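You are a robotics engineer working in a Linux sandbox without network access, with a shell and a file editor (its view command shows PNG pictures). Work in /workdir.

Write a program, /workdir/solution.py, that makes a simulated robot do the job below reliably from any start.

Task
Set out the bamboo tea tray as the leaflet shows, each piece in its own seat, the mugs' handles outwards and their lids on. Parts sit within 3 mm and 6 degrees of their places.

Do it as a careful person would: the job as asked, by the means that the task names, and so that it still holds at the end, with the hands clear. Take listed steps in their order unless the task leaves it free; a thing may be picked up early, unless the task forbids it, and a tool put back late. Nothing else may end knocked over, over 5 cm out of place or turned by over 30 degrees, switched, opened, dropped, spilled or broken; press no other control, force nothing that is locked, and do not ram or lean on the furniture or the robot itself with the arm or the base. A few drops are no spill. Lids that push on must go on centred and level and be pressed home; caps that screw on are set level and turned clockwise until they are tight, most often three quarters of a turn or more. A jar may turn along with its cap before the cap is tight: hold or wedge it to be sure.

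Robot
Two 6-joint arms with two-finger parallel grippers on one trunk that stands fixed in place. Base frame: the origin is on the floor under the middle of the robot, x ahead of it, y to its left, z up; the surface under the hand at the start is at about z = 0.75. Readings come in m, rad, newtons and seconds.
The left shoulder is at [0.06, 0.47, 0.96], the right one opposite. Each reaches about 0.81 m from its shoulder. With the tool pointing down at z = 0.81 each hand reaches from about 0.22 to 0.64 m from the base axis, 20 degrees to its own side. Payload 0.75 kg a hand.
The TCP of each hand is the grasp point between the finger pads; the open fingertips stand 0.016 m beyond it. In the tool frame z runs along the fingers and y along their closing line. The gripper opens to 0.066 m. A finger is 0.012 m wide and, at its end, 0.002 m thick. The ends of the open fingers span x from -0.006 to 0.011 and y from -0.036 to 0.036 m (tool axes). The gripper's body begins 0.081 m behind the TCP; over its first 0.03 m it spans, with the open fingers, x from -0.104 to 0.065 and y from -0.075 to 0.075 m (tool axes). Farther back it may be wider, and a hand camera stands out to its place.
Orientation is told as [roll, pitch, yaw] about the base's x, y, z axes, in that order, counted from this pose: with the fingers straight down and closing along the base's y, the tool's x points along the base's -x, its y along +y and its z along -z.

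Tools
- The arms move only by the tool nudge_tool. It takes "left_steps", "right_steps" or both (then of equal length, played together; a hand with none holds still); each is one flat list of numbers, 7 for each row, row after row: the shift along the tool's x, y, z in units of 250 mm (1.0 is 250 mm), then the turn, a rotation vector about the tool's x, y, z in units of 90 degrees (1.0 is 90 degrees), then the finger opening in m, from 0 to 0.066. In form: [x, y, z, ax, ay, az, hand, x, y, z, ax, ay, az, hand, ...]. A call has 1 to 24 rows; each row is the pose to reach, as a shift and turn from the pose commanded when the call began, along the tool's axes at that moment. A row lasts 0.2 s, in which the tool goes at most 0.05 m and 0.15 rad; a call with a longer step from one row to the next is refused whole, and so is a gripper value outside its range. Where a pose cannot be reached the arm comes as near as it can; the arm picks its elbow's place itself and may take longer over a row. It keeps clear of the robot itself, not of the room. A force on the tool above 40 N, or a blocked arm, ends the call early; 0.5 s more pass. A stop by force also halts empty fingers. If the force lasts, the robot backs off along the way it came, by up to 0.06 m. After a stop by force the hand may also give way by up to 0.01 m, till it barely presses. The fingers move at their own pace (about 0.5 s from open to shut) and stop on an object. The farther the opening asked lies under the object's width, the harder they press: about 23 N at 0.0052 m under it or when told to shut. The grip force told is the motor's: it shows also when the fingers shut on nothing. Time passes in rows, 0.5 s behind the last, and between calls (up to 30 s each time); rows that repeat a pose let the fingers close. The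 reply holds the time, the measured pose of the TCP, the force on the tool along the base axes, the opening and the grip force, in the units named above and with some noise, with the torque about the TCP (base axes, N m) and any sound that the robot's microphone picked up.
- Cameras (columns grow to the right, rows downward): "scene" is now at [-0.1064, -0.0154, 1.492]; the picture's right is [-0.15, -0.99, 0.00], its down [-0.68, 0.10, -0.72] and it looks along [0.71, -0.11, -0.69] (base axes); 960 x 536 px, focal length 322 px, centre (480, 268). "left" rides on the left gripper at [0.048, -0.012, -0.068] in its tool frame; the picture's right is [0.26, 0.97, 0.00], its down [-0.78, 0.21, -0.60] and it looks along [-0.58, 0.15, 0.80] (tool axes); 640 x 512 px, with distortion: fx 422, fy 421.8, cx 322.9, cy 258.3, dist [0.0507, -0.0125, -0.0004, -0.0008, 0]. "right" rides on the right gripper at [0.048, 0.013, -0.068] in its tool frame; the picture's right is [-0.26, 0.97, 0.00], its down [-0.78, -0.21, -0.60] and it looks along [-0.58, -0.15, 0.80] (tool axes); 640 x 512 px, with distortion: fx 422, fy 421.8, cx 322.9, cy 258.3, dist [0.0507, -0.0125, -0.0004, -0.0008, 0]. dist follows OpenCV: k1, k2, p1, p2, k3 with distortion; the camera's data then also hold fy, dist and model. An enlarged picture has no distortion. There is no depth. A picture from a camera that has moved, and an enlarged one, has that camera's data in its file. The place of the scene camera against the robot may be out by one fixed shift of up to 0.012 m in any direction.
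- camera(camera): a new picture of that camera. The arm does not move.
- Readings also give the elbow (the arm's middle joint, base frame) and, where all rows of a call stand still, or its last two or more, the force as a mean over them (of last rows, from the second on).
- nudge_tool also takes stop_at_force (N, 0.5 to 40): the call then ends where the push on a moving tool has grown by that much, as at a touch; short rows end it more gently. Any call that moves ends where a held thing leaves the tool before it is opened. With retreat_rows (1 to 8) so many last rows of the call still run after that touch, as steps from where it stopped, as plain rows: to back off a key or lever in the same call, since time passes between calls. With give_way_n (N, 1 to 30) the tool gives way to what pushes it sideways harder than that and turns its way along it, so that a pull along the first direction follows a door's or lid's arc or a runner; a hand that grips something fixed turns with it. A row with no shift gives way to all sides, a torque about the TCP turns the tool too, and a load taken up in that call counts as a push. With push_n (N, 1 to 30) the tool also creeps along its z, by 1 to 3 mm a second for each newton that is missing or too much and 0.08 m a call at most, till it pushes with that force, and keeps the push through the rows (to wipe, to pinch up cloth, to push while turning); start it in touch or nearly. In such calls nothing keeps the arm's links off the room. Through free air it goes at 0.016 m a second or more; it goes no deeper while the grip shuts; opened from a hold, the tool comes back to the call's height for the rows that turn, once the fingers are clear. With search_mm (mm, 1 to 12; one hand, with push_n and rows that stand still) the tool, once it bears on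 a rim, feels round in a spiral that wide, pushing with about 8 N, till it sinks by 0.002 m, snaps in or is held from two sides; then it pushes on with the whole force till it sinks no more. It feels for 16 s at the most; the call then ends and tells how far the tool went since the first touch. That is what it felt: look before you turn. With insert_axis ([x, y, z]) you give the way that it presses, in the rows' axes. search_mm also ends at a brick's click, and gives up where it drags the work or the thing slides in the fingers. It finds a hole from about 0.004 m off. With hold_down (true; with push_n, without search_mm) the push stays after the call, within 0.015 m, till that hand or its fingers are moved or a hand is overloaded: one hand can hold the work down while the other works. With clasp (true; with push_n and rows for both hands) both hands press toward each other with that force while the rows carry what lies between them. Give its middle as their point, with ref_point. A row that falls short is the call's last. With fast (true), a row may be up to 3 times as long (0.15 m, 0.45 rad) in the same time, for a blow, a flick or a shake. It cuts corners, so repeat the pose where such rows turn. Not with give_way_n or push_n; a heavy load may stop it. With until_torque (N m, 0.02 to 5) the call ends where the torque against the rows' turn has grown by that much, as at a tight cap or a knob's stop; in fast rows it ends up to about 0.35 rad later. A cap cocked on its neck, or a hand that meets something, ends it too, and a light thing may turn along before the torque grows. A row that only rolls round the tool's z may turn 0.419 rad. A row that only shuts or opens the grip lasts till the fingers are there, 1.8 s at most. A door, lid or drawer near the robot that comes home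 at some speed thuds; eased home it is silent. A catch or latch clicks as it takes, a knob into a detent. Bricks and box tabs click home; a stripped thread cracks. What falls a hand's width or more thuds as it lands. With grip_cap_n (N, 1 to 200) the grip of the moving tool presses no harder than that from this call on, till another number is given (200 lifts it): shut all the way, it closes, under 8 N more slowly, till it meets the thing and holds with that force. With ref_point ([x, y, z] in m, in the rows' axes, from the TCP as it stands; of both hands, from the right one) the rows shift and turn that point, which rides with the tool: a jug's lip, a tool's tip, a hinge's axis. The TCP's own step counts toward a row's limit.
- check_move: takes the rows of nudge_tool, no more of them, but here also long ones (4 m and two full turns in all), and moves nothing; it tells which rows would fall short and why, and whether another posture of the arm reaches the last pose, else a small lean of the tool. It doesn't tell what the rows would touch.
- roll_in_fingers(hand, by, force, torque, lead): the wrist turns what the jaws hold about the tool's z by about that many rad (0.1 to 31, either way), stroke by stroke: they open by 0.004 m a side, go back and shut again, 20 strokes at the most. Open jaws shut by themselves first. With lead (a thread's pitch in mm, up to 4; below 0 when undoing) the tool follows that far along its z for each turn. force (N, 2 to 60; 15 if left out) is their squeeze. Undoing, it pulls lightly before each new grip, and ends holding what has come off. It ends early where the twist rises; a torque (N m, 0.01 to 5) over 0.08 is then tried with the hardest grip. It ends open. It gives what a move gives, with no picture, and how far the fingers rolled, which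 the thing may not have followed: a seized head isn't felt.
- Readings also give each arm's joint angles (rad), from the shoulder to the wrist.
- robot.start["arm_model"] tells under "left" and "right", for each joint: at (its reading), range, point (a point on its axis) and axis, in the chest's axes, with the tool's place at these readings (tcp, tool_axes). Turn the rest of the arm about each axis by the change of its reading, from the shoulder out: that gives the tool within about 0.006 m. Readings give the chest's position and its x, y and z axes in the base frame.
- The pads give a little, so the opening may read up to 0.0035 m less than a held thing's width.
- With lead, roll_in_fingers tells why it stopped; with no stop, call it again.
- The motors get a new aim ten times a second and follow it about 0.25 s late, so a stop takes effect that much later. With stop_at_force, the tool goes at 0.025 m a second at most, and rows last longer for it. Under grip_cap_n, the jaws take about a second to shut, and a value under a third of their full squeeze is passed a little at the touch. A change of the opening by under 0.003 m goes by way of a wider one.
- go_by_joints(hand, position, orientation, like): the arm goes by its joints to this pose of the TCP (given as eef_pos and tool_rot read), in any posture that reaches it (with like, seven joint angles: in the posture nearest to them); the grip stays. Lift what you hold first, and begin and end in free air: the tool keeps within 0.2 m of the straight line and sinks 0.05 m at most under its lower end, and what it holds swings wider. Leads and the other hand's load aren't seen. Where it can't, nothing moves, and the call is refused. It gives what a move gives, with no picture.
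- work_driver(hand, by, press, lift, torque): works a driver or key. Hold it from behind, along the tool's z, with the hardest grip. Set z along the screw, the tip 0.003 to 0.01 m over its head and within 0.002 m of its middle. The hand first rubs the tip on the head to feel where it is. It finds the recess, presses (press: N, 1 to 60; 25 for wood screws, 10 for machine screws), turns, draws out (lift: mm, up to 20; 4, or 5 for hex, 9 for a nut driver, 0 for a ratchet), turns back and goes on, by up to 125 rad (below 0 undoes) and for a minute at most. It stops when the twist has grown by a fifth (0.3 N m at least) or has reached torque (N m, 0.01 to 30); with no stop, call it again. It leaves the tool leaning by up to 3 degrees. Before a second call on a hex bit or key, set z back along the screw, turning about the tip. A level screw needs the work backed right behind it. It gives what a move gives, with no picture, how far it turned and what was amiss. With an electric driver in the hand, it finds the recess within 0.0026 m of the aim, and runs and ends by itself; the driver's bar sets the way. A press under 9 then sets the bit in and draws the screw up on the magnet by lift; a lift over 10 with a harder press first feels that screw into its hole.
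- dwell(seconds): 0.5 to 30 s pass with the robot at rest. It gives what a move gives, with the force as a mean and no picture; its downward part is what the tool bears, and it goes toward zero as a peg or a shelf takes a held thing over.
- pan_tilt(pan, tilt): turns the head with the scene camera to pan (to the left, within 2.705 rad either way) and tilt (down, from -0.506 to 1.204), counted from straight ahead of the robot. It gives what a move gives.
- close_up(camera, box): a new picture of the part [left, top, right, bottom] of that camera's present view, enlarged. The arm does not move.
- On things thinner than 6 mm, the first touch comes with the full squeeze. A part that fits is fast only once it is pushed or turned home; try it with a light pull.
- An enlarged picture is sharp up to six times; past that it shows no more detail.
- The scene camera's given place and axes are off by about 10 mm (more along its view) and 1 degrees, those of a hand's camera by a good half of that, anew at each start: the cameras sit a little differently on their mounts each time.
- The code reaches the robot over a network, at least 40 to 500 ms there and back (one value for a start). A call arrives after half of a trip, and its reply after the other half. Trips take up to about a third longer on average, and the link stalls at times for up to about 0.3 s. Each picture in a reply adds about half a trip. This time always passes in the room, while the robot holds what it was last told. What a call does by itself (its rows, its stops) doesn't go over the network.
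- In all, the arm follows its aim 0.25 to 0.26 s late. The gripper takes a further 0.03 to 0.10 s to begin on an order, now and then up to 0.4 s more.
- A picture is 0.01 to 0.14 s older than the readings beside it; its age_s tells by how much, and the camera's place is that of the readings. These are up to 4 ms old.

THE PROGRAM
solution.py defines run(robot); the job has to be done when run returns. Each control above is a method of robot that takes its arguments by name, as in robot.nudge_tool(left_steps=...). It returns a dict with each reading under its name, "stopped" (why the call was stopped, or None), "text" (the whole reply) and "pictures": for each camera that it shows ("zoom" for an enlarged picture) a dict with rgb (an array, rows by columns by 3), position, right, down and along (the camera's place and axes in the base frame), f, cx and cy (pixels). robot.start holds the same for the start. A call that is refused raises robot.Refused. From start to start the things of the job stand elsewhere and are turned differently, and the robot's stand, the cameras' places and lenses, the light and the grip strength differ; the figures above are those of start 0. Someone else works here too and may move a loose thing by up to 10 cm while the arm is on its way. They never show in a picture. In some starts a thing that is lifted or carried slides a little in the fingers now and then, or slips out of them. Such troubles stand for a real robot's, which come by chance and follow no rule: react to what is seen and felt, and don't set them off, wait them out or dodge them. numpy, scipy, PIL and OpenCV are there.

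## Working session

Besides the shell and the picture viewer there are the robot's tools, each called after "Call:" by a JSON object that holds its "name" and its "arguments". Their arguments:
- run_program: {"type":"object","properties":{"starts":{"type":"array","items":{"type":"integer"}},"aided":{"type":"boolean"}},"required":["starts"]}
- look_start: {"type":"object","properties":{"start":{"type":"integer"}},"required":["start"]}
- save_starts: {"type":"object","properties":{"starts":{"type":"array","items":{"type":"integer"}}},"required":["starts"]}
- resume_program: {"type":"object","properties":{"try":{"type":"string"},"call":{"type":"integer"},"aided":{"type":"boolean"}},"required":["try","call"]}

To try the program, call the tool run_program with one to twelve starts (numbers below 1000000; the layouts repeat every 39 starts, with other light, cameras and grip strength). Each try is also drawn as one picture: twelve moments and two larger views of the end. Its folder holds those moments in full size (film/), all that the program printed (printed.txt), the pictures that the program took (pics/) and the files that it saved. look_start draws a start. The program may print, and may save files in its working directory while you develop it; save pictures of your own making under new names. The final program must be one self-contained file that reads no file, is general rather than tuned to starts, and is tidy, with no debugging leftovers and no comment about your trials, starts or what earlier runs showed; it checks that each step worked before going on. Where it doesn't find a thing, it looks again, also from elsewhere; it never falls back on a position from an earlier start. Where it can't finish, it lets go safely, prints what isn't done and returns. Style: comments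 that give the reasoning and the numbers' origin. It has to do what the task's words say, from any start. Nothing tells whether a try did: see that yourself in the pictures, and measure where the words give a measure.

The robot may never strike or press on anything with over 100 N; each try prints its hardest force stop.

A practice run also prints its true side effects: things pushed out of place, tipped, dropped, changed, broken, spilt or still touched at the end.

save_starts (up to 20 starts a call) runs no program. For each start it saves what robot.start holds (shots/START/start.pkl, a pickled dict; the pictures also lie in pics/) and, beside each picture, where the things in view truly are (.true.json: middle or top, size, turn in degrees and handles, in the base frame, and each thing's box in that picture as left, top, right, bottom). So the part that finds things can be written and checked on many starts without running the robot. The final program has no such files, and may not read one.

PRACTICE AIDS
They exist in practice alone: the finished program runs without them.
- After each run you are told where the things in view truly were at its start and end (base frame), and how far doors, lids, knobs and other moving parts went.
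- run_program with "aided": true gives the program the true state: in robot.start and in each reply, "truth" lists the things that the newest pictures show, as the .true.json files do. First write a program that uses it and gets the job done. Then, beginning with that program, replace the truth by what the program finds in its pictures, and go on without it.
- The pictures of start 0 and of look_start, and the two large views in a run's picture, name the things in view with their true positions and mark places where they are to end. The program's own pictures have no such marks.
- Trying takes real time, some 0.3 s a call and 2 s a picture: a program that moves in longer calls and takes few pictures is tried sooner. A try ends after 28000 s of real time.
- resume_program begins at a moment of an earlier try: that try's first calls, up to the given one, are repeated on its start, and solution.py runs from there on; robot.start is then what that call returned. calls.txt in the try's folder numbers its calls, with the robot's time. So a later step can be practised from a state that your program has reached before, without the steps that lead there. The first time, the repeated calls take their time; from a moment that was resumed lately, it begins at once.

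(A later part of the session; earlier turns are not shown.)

```bash
cd /workdir && cat src/h_scene.py
```

```text
# --------------------------------------------------------------------------
# The scene: all things, kept up to date from the pictures.
# --------------------------------------------------------------------------

PIECES = (["red carton", "yellow carton", "green carton", "mug", "mug", "organiser"]
          + ["infuser"] * 2 + ["lid"] * 2 + ["spoon"] * 2 + ["milk"] * 2
          + ["sugar stick"] * 2 + ["coffee stick"] * 2 + ["divider"] * 2)  # the plainest to see first
# The counter's working area, in m about where the tray first lies.
COUNTER_LOW, COUNTER_HIGH = np.array([-0.24, -0.66]), np.array([0.27, 0.64])
BASE_PLATE = (0.2, 0.84)  # the front and the top of the plate that carries the arms
CONFIRMED = 0.5  # support of a true fit is 0.6 to 1; that of a chance fit stays under 0.45


def fingers_alone(views):
    """A view that shows black what is dark in all of several views, and the rest like the counter."""
    light = np.max([view.soft.sum(axis=2) for view in views], axis=0)
    bright = cv2.threshold(np.uint8(np.clip(35 * np.log(light + 1), 0, 255)), 0, 1, cv2.THRESH_OTSU)[1]
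    labels = cv2.connectedComponents(bright)[1]
    ground = np.uint8(labels == np.bincount(labels[bright > 0]).argmax())
    # Along the outline the grey levels are kept, which place it to a part of a pixel.
    darkest, lightest = cv2.erode(light, np.ones((7, 7))), widened(light, 3)
    rim = widened(ground, 2) > cv2.erode(ground, np.ones((5, 5)))
    share = np.where(rim, (light - darkest) / (lightest - darkest + 1), ground)
    view = copy.copy(views[-1])
    view.soft = np.float32(BLACK + share[..., None] * np.subtract(COUNTER, BLACK))
    return view


def print_contrasts(view, piece, bodies):
    """How ragged a picture is across a piece's print, and where that would be were it upended."""
    lines = np.array([piece.kind.inked, piece.kind.inked * [1, 1, -1] + 2 * piece.mesh.middle])
    points = apply(piece.pose, lines)
    pixels, depths = view.pixels(points), view.local(points)[..., 2]
    flat = pixels.reshape(-1, 2)
    shown = Sight(view, bodies, flat).cast(flat)[0].reshape(depths.shape) > depths - 1 * MM
    facing = unit(lines[0].mean(axis=1) * [1, 1, 0]) @ unit(apply(inv(piece.pose), view.pose[:3, 3]))
    sharp = np.linalg.norm(np.diff(pixels, axis=2), axis=-1).min(axis=(0, 2)) > 1.5
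    usable = (shown & view.inside(pixels)).all(axis=(0, 2)) & (facing > 0.5) & sharp
    if usable.sum() < 3:
        return 0.0, 0.0
    steps = [np.abs(np.diff(log_colour(view.sample(half[usable])).mean(axis=2))) for half in pixels]
    return tuple(np.median(half, axis=1).mean() for half in steps)  # a shadow's edge is a single step


class Scene:
    def __init__(self):
        self.belief = Belief()
        self.camera = Frame(self.belief)
        self.boards = [Thing(self.belief, KINDS[name]) for name in ("tray", "left mat", "right mat")]
        self.tray, self.right_mat = self.boards[0], self.boards[2]
        self.pieces = [Thing(self.belief, KINDS[name]) for name in PIECES]
        self.arms = []
        self.home = None  # where the tray was first seen
        self.clutter = self.suspected = self.open_ground = None  # by the terrain's cells; see chart

    def things(self):
        return [thing for thing in self.boards + self.pieces if thing.known]

    def bodies(self, but=None):
        return ([thing for thing in self.things() if thing is not but]
                + [body for arm in self.arms for body in arm.veils()])

    def on_counter(self, points):
        if self.home is None:
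            return np.all(np.abs(points[..., :2] - [0.55, 0]) < [0.45, 0.8], axis=-1)
        local = points[..., :2] - self.home[:2]
        return np.all((local > COUNTER_LOW) & (local < COUNTER_HIGH), axis=-1)

    def ground(self, points):
        """The height of the counter or board under each point; pockets count as filled."""
        height = np.full(len(points), TABLE_Z)
        for board in self.boards:
            if board.known:
                local = apply(inv(board.pose), points)
                for _, middle, half in board.kind.solids:
                    over = np.all(np.abs(local - middle)[:, :2] < half[:2], axis=1)
                    height[over] = np.maximum(height[over], TABLE_Z + middle[2] + half[2])
        return height

    def gap(self, kind, pose):
        """How far a thing could sink before it met the counter or a board."""
        points = apply(pose, kind.skin)
        return (points[:, 2] - (TABLE_Z if kind.is_board else self.ground(points))).min()

    def has_room(self, kind, pose):
        """Whether a thing could be there: on the counter, and not inside another of its class."""
        points = apply(pose, kind.skin)
        if kind.is_board:
            side = {"tray": 0, "left mat": 1, "right mat": -1}[kind.name]
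            return side == 0 or side * (pose[1, 3] - self.home[1]) > 0.2
        gaps = [distances(other.kind.solids, apply(inv(other.pose), points))
                for other in self.pieces if other.known]
        return self.on_counter(pose[:3, 3]) and all(gap.min() > -6 * MM and np.mean(gap < 2 * MM) < 0.25
                                                    for gap in gaps)

    def take(self, view, thing, fit):
        # Model and lens errors are about 0.15 mm.  The distance follows from the size in the
        # picture, which blur and model may put out by twice that.
        sight = apply(inv(fit.pose), view.pose[:3, 3]) - thing.mesh.middle
        floor = thing.slack(0.15 * MM / thing.mesh.radius, 0.15 * MM)
        floor[3:, 3:] += np.outer(sight, sight) * (0.3 * MM / thing.mesh.radius) ** 2
        self.belief.absorb(view.camera, thing, fit, floor)
        thing.misses = 0

    def follow(self, view, thing):
        """Checks a thing against a picture and refines the estimate; None if it is out of sight."""
        others = self.bodies(but=thing)
        doubt = self.belief.doubt(view.camera, thing)
        fit = Fit(view, thing.mesh, thing.pose, doubt + thing.nudge(0.4), others)
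        if fit.count < Fit.FEWEST:
            return None
        if fit.support < 0.7:  # it may have been pushed, or have slid in the fingers
            second = Fit(view, thing.mesh, thing.pose, doubt + thing.nudge(4.0), others)
            if second.support > fit.support + 0.12 and second.score() > 1.2 * fit.score():
                fit = second
        thing.fit = fit
        if fit.support < CONFIRMED:
            thing.misses += fit.count > 0.3 * fit.total and fit.support < 0.4
            return False
        blur = doubt + thing.nudge(0.2)
        surprise = fit.offset @ fit.info @ np.linalg.solve(np.eye(6) + blur @ fit.info, fit.offset)
        if surprise > 20:
            thing.loosen(thing.nudge(3.0))
        self.take(view, thing, fit)
        return True

    def refind(self, view, piece):
        """Tries other poses of a loose piece on a close picture; tells whether it is there at all."""
        kind, piece.known = piece.kind, False
        search, prior = Search(view, self), spreads(2 * DEG, 1 * MM, piece.mesh.middle)
        own, *fits = [search.tried(kind, piece.pose @ twin, prior) for twin in [np.eye(4)] + kind.twins]
        for stage in range(3):
            if own.support < 0.6 and max(fit.merit for fit in [own] + fits) < kind.usual - 0.15:
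                fits += self.candidates([search], kind, 1, stage)
        best = max(fits, key=Fit.evidence, default=own)
        if best.merit > 0.6 and best.support > own.support + 0.03:
            self.enter(view, piece, best)
        piece.known |= own.support > CONFIRMED
        return piece.known

    def refind_held(self, view, piece):
        """Tries a held piece swivelled and slid in the fingers; tells whether it was found."""
        tool, others = piece.parent.pose, self.bodies(but=piece)
        fits = [Fit(view, piece.mesh, shifted(turned_about(piece.pose, apply(tool, PAD), angle * tool[:3, 1]),
                                              -slide * Z), piece.nudge(4.0), others)
                for angle in np.arange(-60, 61, 12) * DEG for slide in (0, 8 * MM)]
        best = max(fits, key=Fit.score)
        if best.support > 0.6:
            piece.put(best.pose, piece.nudge(3.0), piece.parent)
            self.follow(view, piece)
        return best.support > 0.6

    def follow_fingers(self, views, arm):
        """The empty fingers, alike in several of a hand's pictures, tell how its camera sits."""
        view, fingers = fingers_alone(views), arm.fingers()
        doubt = self.belief.doubt(view.camera, arm.linkage) + spreads(0.003, 2 * MM)
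        # From a wrong distance only one finger would be matched, so several are tried.
        fit = max((Fit(view, fingers.mesh, shifted(fingers.pose, depth * MM * view.pose[:3, 2]), doubt, [])
                   for depth in (-10, 0, 10)), key=lambda fit: fit.support)
        if fit.support > 0.45:
            self.belief.absorb(view.camera, arm.linkage, fit, spreads(0.004, 0.3 * MM))
        return fit.support > 0.45

    def observe(self, view):
        """Follows all that a picture shows, from the largest down, which steadies the camera."""
        def size(thing):
            pixels = view.pixels(apply(thing.pose, thing.kind.skin))
            depth = view.local(thing.middle)[2]
            share = view.inside(pixels).mean()
            return share * thing.mesh.radius / max(depth, 0.05) if depth > 0 else 0.0

        sizes = {thing: size(thing) for thing in self.things()}
        return {thing: self.follow(view, thing) for thing in sorted(sizes, key=lambda t: -sizes[t])
                if sizes[thing] * view.focal > 7}

    def enter(self, view, thing, fit, parent=None):
        """Takes a newly found thing into the estimate."""
        flat = thing.kind.is_board
        if flat:
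            yaw = np.arctan2(fit.pose[1, 0], fit.pose[0, 0])
            pose = pose_of(turn(yaw * Z), np.append(fit.pose[:2, 3], TABLE_Z))
            thing.put(pose, spreads([5e-4, 5e-4, 0.1], [0.03, 0.03, 0.1 * MM]))
        else:
            thing.put(fit.pose, thing.slack(10 * DEG, 4 * MM), parent)
        fit.pull = np.zeros(6)
        self.take(view, thing, fit)

    def holders(self, kind):
        """The places on the right mat that keep sticks and dividers upright."""
        places = RACK_HOLES if "stick" in kind.name else DIVIDER_SLOTS if kind.name == "divider" else []
        return [self.right_mat.pose @ pose_of(pos=np.array([x, y, MAT_TOP]) * MM)
                for x, y in places if self.right_mat.known]

    def is_held_fast(self, piece):
        return piece.parent is not None or any(np.linalg.norm(place[:3, 3] - piece.pose[:3, 3]) < 5 * MM
                                               for place in self.holders(piece.kind))

    def chart(self, view):
        """Charts from a wide picture how high other things may stand, and where the counter is bare.

        Nothing can stand higher on a spot than the picture shows something foreign above it.
        Where a known thing hides the spot itself, such a height is only suspected.
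        """
        known = widened(silhouette(view, self.bodies()), 3) > 0
        around = (widened(silhouette(view, [self.tray]), 45) > 0) & ~known
        light, hue = brightness_and_hue(log_colour(cv2.GaussianBlur(view.soft, (0, 0), 0.7)))
        light, hue = light - np.median(light[around]), hue - np.median(hue[around], axis=0)
        rough = np.hypot(*(cv2.Sobel(light, cv2.CV_32F, k, 1 - k) / 8 for k in (0, 1)))
        foreign = ((np.abs(light + 0.1) > 0.5) | (np.linalg.norm(hue, axis=2) > 0.13)
                   | (rough > 0.045)) & ~known
        foreign = cv2.morphologyEx(foreign.astype(np.uint8), cv2.MORPH_CLOSE, np.ones((7, 7)))
        # Bare counter runs on to the tray; a patch of its colour inside an outline does not.
        labels = cv2.connectedComponents(1 - foreign, connectivity=4)[1]
        foreign = labels != np.bincount(labels[around & (foreign == 0)]).argmax()
        shown = np.where(known, 0, np.where(foreign, 1, -1)).astype(np.float32)
        step = 3
        grid = np.moveaxis(np.indices(np.array(Terrain.SHAPE) // step), 0, -1) * step + 1
        grid = Terrain.CORNER + Terrain.CELL * grid
        rises = np.arange(0, 0.3, 6 * MM)
        columns = np.array([cv2.remap(shown, view.pixels(np.dstack(
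            [grid, np.full(grid.shape[:2], TABLE_Z + rise)])).astype(np.float32), None, cv2.INTER_NEAREST)
            for rise in rises])
        standing = np.array([np.cumsum(gaps, axis=0) < 2 for gaps in (columns <= 0, columns < 0)])
        heights = TABLE_Z + np.max(rises[:, None, None] * (standing & (columns > 0)), axis=1)
        heights[:, grid[..., 0] < self.home[0] + COUNTER_LOW[0] + 0.03] = TABLE_Z
        heights[:, grid[..., 0] < BASE_PLATE[0]] = BASE_PLATE[1]
        bare = cv2.erode(((columns[0] <= 0) & self.on_counter(grid)).astype(np.uint8), np.ones((5, 5)))
        self.clutter, self.suspected, self.open_ground = (
            np.kron(cells, np.ones((step, step), cells.dtype)) for cells in (*np.float32(heights), bare > 0))
        for thing, cells in itertools.product(self.things(), (self.clutter, self.suspected)):
            # Where a known thing stands, nothing else does.
            corners = (apply(thing.pose, thing.mesh.points)[:, :2] - Terrain.CORNER) / Terrain.CELL
            outline = cv2.convexHull(np.round(corners[:, ::-1]).astype(np.int32))
            cv2.fillConvexPoly(cells, outline, TABLE_Z)
            cv2.polylines(cells, [outline], True, TABLE_Z, 13)

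    def search(self, views, wanted):
        """Looks for things that are not known, taking plain cases first so that they hide less."""
        searches = [Search(view, self) for view in views]
        doubtful = {thing.kind: [] for thing in wanted}

        def accept(kind, fit, least):
            missing = [thing for thing in wanted if thing.kind is kind and not thing.known]
            if missing and fit.merit > least and self.has_room(kind, fit.pose):
                missing[0].fit = fit
                self.enter(fit.view, missing[0], fit)
                for search in searches:
                    search.cover(missing[:1])
            return all(thing.known for thing in missing)

        for stage in (0, 0, 1, 2):
            for kind in doubtful:
                count = sum(thing.kind is kind and not thing.known for thing in wanted)
                for fit in self.candidates(searches, kind, count, stage):
                    doubtful[kind].append(fit)
                    if accept(kind, fit, kind.usual - 0.1):
                        break
            for kind, fits in doubtful.items() if stage else ():
                for fit in sorted(fits, key=Fit.evidence, reverse=True):
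                    accept(kind, fit, kind.usual - 0.2 if stage == 1 else 0.52)

    def candidates(self, searches, kind, count, stage):
        """Fits of a kind of thing, from the most promising spots on."""
        if not count:
            return
        for pose in self.holders(kind) if stage == 0 else ():
            yield max((search.tried(kind, pose, spreads(2 * DEG, 1 * MM)) for search in searches),
                      key=lambda fit: fit.merit)
        spots = [(promise, pixel, search) for search in searches
                 for promise, pixel in search.spots(kind, count + 3)]
        tried = []
        for _, pixel, search in sorted(spots, key=lambda spot: -spot[0]):
            place = search.view.on_level(pixel, TABLE_Z + kind.mesh.middle[2])
            if (len(tried) < count + 3 and search.free[int(pixel[1]), int(pixel[0])]
                    and all(np.linalg.norm(place - other) > kind.girth / 3 for other in tried)):
                tried.append(place)
                yield from filter(None, [search.best(kind, pixel, stage)])
```

```bash
cd /workdir && cat src/i_arm.py src/l_eyes.py src/m_moves.py
```

```text
# --------------------------------------------------------------------------
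# Moving an arm.  Paths are laid out in joint readings, and each joint is aimed
# beyond its goal by as much as weight and friction will hold it back.
# --------------------------------------------------------------------------

class Trouble(Exception):
    """A step did not go as planned; the scene has to be looked at anew."""


class Lag:
    """How far each joint comes to rest from its aim: a sag, less a band along the way it moved.

    Both grow with the weight's torque.  The usual values (mrad, and mrad per N m) are from
    stepping each joint to and fro; they are refined after every move through free air.
    """

    USUAL = np.array([[0, 0, 2.5, 0], [1.1, 3.28, 8, 1.55], [-2, 2.4, 3, 1.8],
                      [0, 10, 3, 5], [-1, 9, 3.5, 5], [0, 20, 4.5, 0]]) * 1e-3
    SPREAD = 0.2 * np.abs(USUAL) + [1e-3, 0, 3e-4, 0]
    DRIFT = np.array([0.2, 0.7, 0.5, 0.3, 0.3, 0.3]) * 1e-3  # what the model misses, per 0.2 rad
    SCATTER = np.array([1.5, 2, 4.5, 3, 4, 4]) * 1e-3  # of the same move, made many times

    def __init__(self):
        self.values = self.USUAL.copy()
        self.cov = self.SPREAD[:, None] ** 2 * np.eye(4)

    @staticmethod
    def terms(torques, ways):
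        return np.column_stack([np.ones(6), torques, -ways, -ways * np.abs(torques)])

    def at(self, torques, ways):
        return np.sum(self.terms(torques, ways) * self.values, axis=1)

    def learn(self, torques, ways, lag, travel):
        self.cov[:, [0, 2], [0, 2]] += self.DRIFT[:, None] ** 2 * min(travel / 0.2 + 0.1, 2)
        terms = self.terms(torques, ways) * np.abs(ways)[:, None]
        carried = np.einsum("jab,jb->ja", self.cov, terms)
        gain = carried / (np.sum(carried * terms, axis=1) + self.SCATTER ** 2)[:, None]
        self.values += gain * np.clip(lag - self.at(torques, ways), -0.01, 0.01)[:, None]
        self.cov -= gain[:, :, None] * carried[:, None]


def read_joints(reading, side):
    """Joint angles from both readings, whose noise (0.6 mrad; 1 mrad and 0.3 mm) is independent."""
    joints = np.array(reading[side + "_joint angles"])[[0, 1, 3, 4, 5, 6]] * READING_SIGN[side]
    return blended(side, joints, read_pose(reading, side), np.repeat([1e-3, 0.3 * MM], 3))


def blended(side, joints, pose, noise):
    tool, axes, places = chain(side, joints)
    slopes = np.linalg.solve(twist_map(tool), joint_twists(axes, places)) / noise[:, None]
    miss = six_of(inv(tool) @ pose) / noise
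    return joints + np.linalg.solve(slopes.T @ slopes + np.eye(6) / 6e-4 ** 2, slopes.T @ miss)


@functools.lru_cache(maxsize=8)
def finger_mesh(opening):
    return Mesh(both_fingers(finger_patches(), opening))


@functools.lru_cache(maxsize=8)
def finger_root_mesh(opening):
    """The roots are rounded along x, which shows this close to the lens."""
    (low_x, inner, low_z), (high_x, outer, high_z) = FINGER_ROOT
    outline = oblong((low_x + high_x) / 2, (low_z + high_z) / 2, high_x - low_x, high_z - low_z, 9.9)
    return Mesh(both_fingers(lofted([np.insert(outline, 1, y, axis=1) for y in (outer, inner)], BLACK),
                             opening))


class Arm:
    # Joint changes that move the fingertips by under 0.2 mm are not worth the friction's scatter.
    DEADBAND = np.array([0.4, 0.6, 0.5, 1.2, 1.0, 2.0]) * 1e-3
    TRAVEL, APPROACH, CREEP = 30 * MM, 10 * MM, 2.5 * MM  # per row of 0.2 s

    def __init__(self, robot, belief, side):
        self.robot, self.side = robot, side
        self.linkage = Linkage(belief, side, read_joints(robot.start, side))
        self.mount = inv(chain(side, self.joints)[0]) @ told_pose(robot.start["pictures"][side])
        self.camera = Frame(belief)
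        self.camera.put(self.pose @ self.mount, spreads(0.6 * DEG, [4 * MM, 4 * MM, 8 * MM]),
                        self.linkage)
        self.wide = View(robot.start["pictures"][side], self.camera)
        self.lag = Lag()
        self.aim = self.joints  # what the motors were last told, as joint angles
        self.opening = self.width = WIDE_OPEN  # as asked, and as read
        self.held, self.held_width = None, 0.0

    @property
    def joints(self):
        return self.linkage.joints

    @property
    def pose(self):
        return self.linkage.pose

    def fingers(self):
        return Body(finger_mesh(round(max(self.width, 0), 4)), self.pose)

    def veils(self):
        """The arm's parts, as far as they hide things."""
        parts = [Body(HANDS[self.side], self.pose, True),
                 Body(finger_root_mesh(round(self.width, 3)), self.pose, True)]
        for start, end in zip(self.linkage.places[1:3], self.linkage.places[2:4]):
            parts.append(Body(LIMB, pose_of(upright_turn(unit(end - start)).T, start), True))
        return parts + [self.fingers()]

    def read(self, reply):
        self.linkage.note(read_joints(reply, self.side))
        self.width = reply[self.side + "_width"]

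    def view(self, point=None):
        """A picture from the hand, enlarged to some 0.25 m about a point if one is given.

        Its told place is the arm's freshest and finest reading.
        """
        if point is None:
            picture = self.robot.camera(camera=self.side)["pictures"][self.side]
        else:
            focal = np.clip(self.wide.local(point)[2] * self.wide.size[0] / 0.25, 500, 1900)
            box = self.wide.box_about(point, focal)
            picture = self.robot.close_up(camera=self.side, box=box)["pictures"]["zoom"]
        told = told_pose(picture) @ inv(self.mount)
        self.linkage.note(blended(self.side, self.joints, told, np.repeat([1e-4, 0.03 * MM], 3)))
        return View(picture, self.camera)

    def jump(self, joints):
        """Goes through free air by the robot's own path, after which the aim is exactly known."""
        pose = chain(self.side, joints)[0]
        angles = Rotation.from_matrix(pose[:3, :3] @ FINGERS_DOWN).as_euler("xyz")
        reply = self.robot.go_by_joints(
            hand=self.side, position=pose[:3, 3].tolist(), orientation=angles.tolist(),
            like=np.insert(joints * READING_SIGN[self.side], 2, 0).tolist())
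        self.aim = joints
        self.read(reply)

    def play(self, aims):
        """Sends aims as rows, cut so that none passes the limits of 0.05 m and 0.15 rad."""
        poses, rows = [chain(self.side, self.aim)[0]], []
        for start, end in zip([self.aim] + aims, aims):
            pose = chain(self.side, end)[0]
            parts = int(max(np.linalg.norm(pose[:3, 3] - poses[-1][:3, 3]) / 0.046,
                            turn_angle(pose, poses[-1]) / 0.135)) + 1
            rows += list(np.linspace(start, end, parts + 1)[1:])
            poses.append(pose)
        while rows:
            back = inv(chain(self.side, self.aim)[0])
            steps = [six_of(back @ chain(self.side, row)[0]) for row in rows[:24]]
            steps = list(itertools.takewhile(lambda step: np.linalg.norm(step[:3]) < 1.5, steps))
            numbers = [float(number) for step in steps for number in
                       (*step[3:] / 0.25, *step[:3] / (np.pi / 2), self.opening)]
            try:
                reply = self.robot.nudge_tool(**{self.side + "_steps": numbers})
            except self.robot.Refused as refusal:
                raise Trouble(str(refusal)) from None
            self.aim, rows = rows[len(steps) - 1], rows[len(steps):]
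            self.read(reply)
            # A joint trails by 0.03 rad at most; a stop or a pose out of reach moves the aim itself.
            if reply["stopped"] or np.abs(self.joints - self.aim).max() > 0.09:
                self.aim = self.joints
                raise Trouble(reply["stopped"] or f"the {self.side} arm did not follow")
        if self.held and self.width < self.held_width - min(2.5 * MM, 0.6 * self.held_width):
            raise Trouble(f"the {self.held.name} left the {self.side} hand")

    def aim_for(self, joints, ways):
        return joints - self.lag.at(weight_torques(*chain(self.side, joints), self.linkage.load), ways)

    def move(self, path, pace, free=True):
        """Passes through some joint readings, and comes to rest on the last.

        A joint that is left straining creeps on for seconds, so the last row takes the strain off.
        """
        points = [self.joints]
        for end in path:
            a, b = chain(self.side, points[-1])[0], chain(self.side, end)[0]
            parts = max(np.linalg.norm(b[:3, 3] - a[:3, 3]) / pace,
                        max(turn_angle(a, b), np.abs(end - points[-1]).max()) / (4 * pace))
            marks = np.linspace(0, 1, int(parts + 0.9) + 1)[1:]
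            if pace > self.APPROACH and len(marks):  # ease out, lest the arm cut the corner
                marks = np.append(marks[:-1], 1 - np.array([0.35, 0.08, 0]) / len(marks))
            points += [points[-1] + mark * (end - points[-1]) for mark in marks]
        points = np.array(points + [path[-1]])
        moving = np.ptp(points, axis=0) > self.DEADBAND
        ways, aims = np.zeros(6), []
        for start, end in zip(points, points[1:]):
            ways = np.where(np.abs(end - start) > 1e-5, np.sign(end - start), ways) * moving
            if not aims and pace <= self.APPROACH:
                aims.append(self.aim_for(start, ways))
            aims.append(self.aim_for(end, ways))
        self.play(aims + aims[-1:] + [self.aim_for(path[-1], np.zeros(6))])
        if free:
            self.lag.learn(self.linkage.torques, ways, self.joints - aims[-1],
                           np.ptp(points, axis=0).max())

    def glide(self, poses, pace, free=True):
        """Takes the hand along straight lines through some true poses."""
        path, last = [], self.pose
        for pose in poses:
            parts = int(np.linalg.norm(pose[:3, 3] - last[:3, 3]) / min(pace, 15 * MM)
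                        + turn_angle(pose, last) / 0.1) + 1
            path += [self.linkage.readings_for(between(last, pose, (k + 1) / parts))[0]
                     for k in range(parts)]
            last = pose
        self.move(path, pace, free)

    def miss(self, pose, point=PAD):
        """From where a point of the hand is to where it would be at a pose."""
        return apply(pose, point) - apply(self.pose, point)

    def settle(self, pose, within, point=PAD):
        """Corrects in small steps till a point of the hand is sideways close enough to its place."""
        for _ in range(4):
            miss = self.miss(pose, point)
            if np.linalg.norm(miss[:2]) > within or abs(miss[2]) > 1.3 * MM:
                self.glide([pose], self.APPROACH)

    def set_fingers(self, opening):
        self.opening = float(np.clip(opening, 0, WIDE_OPEN))
        self.play([self.aim] * 2)

    def let_go(self, opening):
        self.held, self.linkage.load = None, 0.0
        self.set_fingers(opening)


# --------------------------------------------------------------------------
# Looking with the scene camera.
# --------------------------------------------------------------------------

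# Focal lengths in pixels of enlarged scene pictures; the last is the sharpest there is.
WHOLE, TILE, FINE = 700, 1200, 1900


class Eyes:
    """Takes pictures and keeps the scene up to date."""

    def __init__(self, robot, scene):
        self.robot, self.scene, self.wide = robot, scene, None

    def open(self):
        """Points the head at the counter, where it then stays, and finds the tray."""
        scene = self.scene
        for pan, tilt in ((0, 0.85), (0.25, 0.75), (-0.25, 0.75)):
            self.robot.pan_tilt(pan=pan, tilt=tilt)
            picture = self.robot.camera(camera="scene")["pictures"]["scene"]
            scene.camera.put(told_pose(picture), spreads(1.2 * DEG, [8 * MM, 8 * MM, 12 * MM]))
            self.wide, scene.home = View(picture, scene.camera), None
            for _, pixel in list(Search(self.wide, scene).spots(scene.tray.kind, 2)):
                scene.home = self.wide.on_level(pixel, TABLE_Z + TRAY_TOP * MM)
                scene.search([self.zoom(scene.home, TILE)], [scene.tray])
                if scene.tray.known:
                    scene.home = scene.tray.pose[:3, 3].copy()
                    return
        raise Trouble("the tray was not found")

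    def zoom(self, point, focal):
        box = self.wide.box_about(point, focal)
        return View(self.robot.close_up(camera="scene", box=box)["pictures"]["zoom"], self.scene.camera)

    def survey(self):
        """Checks all things against three pictures of the counter and looks for the missing.

        Seated pieces show too little from here to be given up; the hands look at those.
        """
        scene = self.scene
        views = [self.zoom(scene.home + [-0.02, y, 0.03], TILE) for y in (0, 0.38, -0.38)]
        for things in (scene.boards, scene.pieces):
            for view in views:
                scene.observe(view)
            for thing in things:
                thing.known &= thing.misses == 0 or thing.parent is not None
            missing = [thing for thing in things if not thing.known]
            if missing:
                scene.search(views, missing)
            scene.tray.known = True
        self.wide = View(self.robot.camera(camera="scene")["pictures"]["scene"], scene.camera)
        scene.chart(self.wide)

    def glance(self):
        """Tells from one picture whether the loose things that the arms leave in sight are in place."""
        view = self.zoom(self.scene.home + [-0.02, 0, 0.03], WHOLE)
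        arms = widened(silhouette(view, [body for arm in self.scene.arms for body in arm.veils()]), 12)
        for thing in self.scene.things():
            hidden = view.sample(view.pixels(apply(thing.pose, thing.kind.skin))[None], arms).mean()
            if thing.parent is None and hidden < 0.2 and self.scene.follow(view, thing) is False:
                if thing.misses and not self.scene.follow(self.zoom(thing.middle, TILE), thing):
                    return False
        return True

    def check(self, arm, piece, closely=True, watcher=None):
        """Looks at a piece from a hand, from the other if it watches, and from the head.

        Tells whether it is as thought, or None if no camera has it in sight.
        """
        verdicts, foot = [], piece.pose[:3, 3] + 10 * MM * Z
        for camera in filter(None, (arm, watcher)):
            view = camera.view(None if camera is arm else foot)
            verdicts.append(self.scene.observe(view).get(piece))
            if verdicts[-1] is False and arm.held is piece and not any(verdicts):
                verdicts[-1] = self.scene.refind_held(view, piece)
        if closely or not any(verdicts):
            verdicts.append(self.scene.observe(self.zoom(foot, FINE)).get(piece))
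        return any(verdicts) or (False if False in verdicts else None)


# --------------------------------------------------------------------------
# Getting about with the arms, and looking with their cameras.
# --------------------------------------------------------------------------

# Out of the scene camera's sight of the counter, and clear of the wall beside it.
PARKED = {side: pose_of(FINGERS_DOWN, [0.24, 1.04 * SHOULDER[side][1], 1.13]) for side in SIDES}


def hoisted(arm, pose, height):
    """Joint readings from a pose straight up to a height, drawn in and tipped where the arm must."""
    rise, path = max(height - pose[2, 3], 0), []
    for lift in np.linspace(0, rise, int(np.ceil(rise / 0.09)) + 1):
        wrist = pose[:3, 3] + lift * Z - WRIST_TO_TCP * pose[:3, 2] - SHOULDER[arm.side]
        over = np.linalg.norm(wrist[:2]) - np.sqrt((ARM_SPAN - 3 * MM) ** 2 - wrist[2] ** 2)
        inward = max(over, 0) * unit(wrist * [1, 1, 0])
        path.append(arm.linkage.readings_for(shifted(pose, lift * Z - inward))[0])
    return list(np.clip(np.unwrap(path, axis=0), *JOINT_RANGE))


class Moves:
    APART = 0.3  # in y, of an idle hand from the middle and from a working one; each spans 0.11 m

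    def __init__(self, robot, scene, rng):
        self.robot, self.scene, self.rng = robot, scene, rng
        self.arms = {arm.side: arm for arm in scene.arms}

    def travel(self, arm, pose):
        """Goes up, across and down, as low as is safe, so that what slips does not fall far."""
        terrain = Terrain(self.scene, [arm.held])
        points = hand_points(arm.side, round(max(arm.opening, arm.width), 2))
        if arm.held:
            points = np.vstack([points, apply(inv(arm.pose) @ arm.held.pose, arm.held.kind.skin)])
        tried = []
        for height in np.arange(0.8, 1.08, 0.02):
            up, down = (hoisted(arm, end, height) for end in (arm.pose, pose))
            across = np.linspace(up[-1], down[-1], int(np.abs(down[-1] - up[-1]).max() / 0.04) + 2)
            tools = np.array([arm.linkage.at(joints)[0] for joints in across])
            tried.append((terrain.headroom(tools, points)[:, 4].min(), up[1:] + down[::-1]))
            if tried[-1][0] > 15 * MM:
                break
        arm.move(max(tried, key=lambda entry: entry[0])[1], Arm.TRAVEL)
        if arm.held:
            arm.held.loosen(arm.held.nudge(0.4))

    @staticmethod
    def is_parked(arm):
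        return np.linalg.norm(arm.miss(PARKED[arm.side])) < 0.06

    def park(self, arm):
        if not self.is_parked(arm):
            self.travel(arm, PARKED[arm.side])
            self.resync(arm)

    def make_way_for(self, arm, point):
        """Parks the other hand, unless it watches from its own side and far from a point."""
        other = self.arms[other_side(arm.side)]
        aside = np.sign(SHOULDER[other.side][1]) * (other.pose[1, 3] - np.array([0, point[1]]))
        if np.any(aside < self.APART):
            self.park(other)

    def resync(self, arm):
        """Rows count from an aim that is never told; a move by joints makes it known again."""
        joints = joints_for(arm.side, PARKED[arm.side])[0]
        for lift in (0, 0.03, -0.03):
            with contextlib.suppress(self.robot.Refused):
                return arm.jump(joints - [0, lift, 0, 0, 0, 0])

    def aimed_at(self, arm, point, ranges):
        """Random tool poses that have a point at these distances beyond and between the fingertips."""
        bearing, lean, roll = self.rng.uniform([-np.pi, 0, -np.pi], [np.pi, 0.8, np.pi],
                                               (len(ranges), 3)).T
        tools = np.tile(np.eye(4), (len(ranges), 1, 1))
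        tools[:, :3, :3] = about(2, bearing) @ about(1, lean) @ FINGERS_DOWN @ about(2, roll)
        sights = apply(arm.mount, np.outer(ranges, [0, -0.12, 1]))
        return shifted(tools, point - np.einsum("nij,nj->ni", tools[:, :3, :3], sights))

    def vantage(self, point, arms):
        """Takes an open hand to where its camera has a point before it, and returns the view."""
        count, terrain, found = 600, Terrain(self.scene), []
        for arm in arms:
            tools = self.aimed_at(arm, point, np.full(count, 0.24))
            cost = effort(arm.side, tools) + self.rng.uniform(0, 0.7, count) + 0.5 * self.is_parked(arm)
            for index in np.argsort(cost)[:min(np.isfinite(cost).sum(), 40)]:
                if terrain.headroom(tools[index, None], hand_points(arm.side, WIDE_OPEN))[0, 4] > 30 * MM:
                    found.append((cost[index], arm, tools[index]))
                    break
        if not found:
            return None
        _, arm, tool = min(found, key=lambda entry: entry[0])
        self.park(self.arms[other_side(arm.side)])
        arm.opening = WIDE_OPEN
        self.travel(arm, tool)
        return arm.view()

    def post_watcher(self, worker, tool, points):
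        """Takes the idle hand to where it sees some points while the worker's is at a tool pose.

        A hand's own fingers hide the foot of what they hold, and its arm hides it from the head.
        """
        arm, middle = self.arms[other_side(worker.side)], points.mean(axis=0)
        tools = self.aimed_at(arm, middle, self.rng.uniform(0.25, 0.8, 6000))
        aside = np.sign(SHOULDER[arm.side][1]) * (tools[:, 1, 3, None] - [0, middle[1]])
        tools = tools[np.all(aside > self.APART + 0.02, axis=1) & (tools[:, 0, 3] > 0.25)]
        pixel = arm.wide.pixels(middle)
        if np.all(np.abs(pixel - arm.wide.centre - [0, -60]) < [60, 110]) and not self.is_parked(arm):
            tools = np.vstack([arm.pose[None], tools])
        eyes = spread_over(tools, arm.mount[None, :3, 3])[:, 0]
        cost = (0.5 * effort(arm.side, tools) + 2 * np.linalg.norm(eyes - middle, axis=1)
                + np.minimum(10 * np.linalg.norm(tools[:, :3, 3] - arm.pose[:3, 3], axis=1), 0.5))
        terrain, solids = Terrain(self.scene, [worker.held]), hand_solids(worker.side, worker.width)
        chosen = np.argsort(cost)[:min(np.isfinite(cost).sum(), 80)]
        room = terrain.headroom(tools[chosen], hand_points(arm.side, WIDE_OPEN))[:, 4]
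        chosen = chosen[room > 30 * MM]
        for index in chosen:
            rays = points + np.arange(6, 260, 6)[:, None, None] * MM * unit(eyes[index] - points)
            barred = ((rays[..., 2] < terrain.levels[terrain.cells(rays), 0])
                      | (distances(solids, apply(inv(tool), rays.reshape(-1, 3))) < 0).reshape(len(rays), -1))
            cost[index] += 4 * barred.any(axis=0).mean()
        if not len(chosen):
            return None
        best = tools[chosen[np.argmin(cost[chosen])]]
        if not np.array_equal(best, arm.pose):
            arm.opening = WIDE_OPEN
            self.travel(arm, best)
        return arm

    def calibrate(self, arm):
        """Learns how a hand and its camera truly lie, from the fingers and the boards in its view."""
        toward, views = np.sign(SHOULDER[arm.side][1]), []
        for x, y in ((-0.03, 0.06), (-0.05, 0.0), (0.02, 0.1), (0.0, 0.3), (-0.1, 0.33)):
            view = self.vantage(self.scene.home + [x, toward * y, 0.02], [arm])
            if view:
                views.append(view)
                self.scene.observe(view)
        if views:
            self.scene.follow_fingers(views, arm)

    def hunt(self, wanted):
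        """Looks from above, one place after the other, for pieces that the head does not find."""
        for x, y in itertools.product((0.05, -0.12), (0.3, 0.45, 0.15, 0, -0.15, -0.3, -0.45)):
            missing = [piece for piece in wanted if not piece.known]
            view = missing and self.vantage(self.scene.home + [x, y, 0], self.scene.arms)
            if view:
                self.scene.observe(view)
                self.scene.search([view], missing)
```

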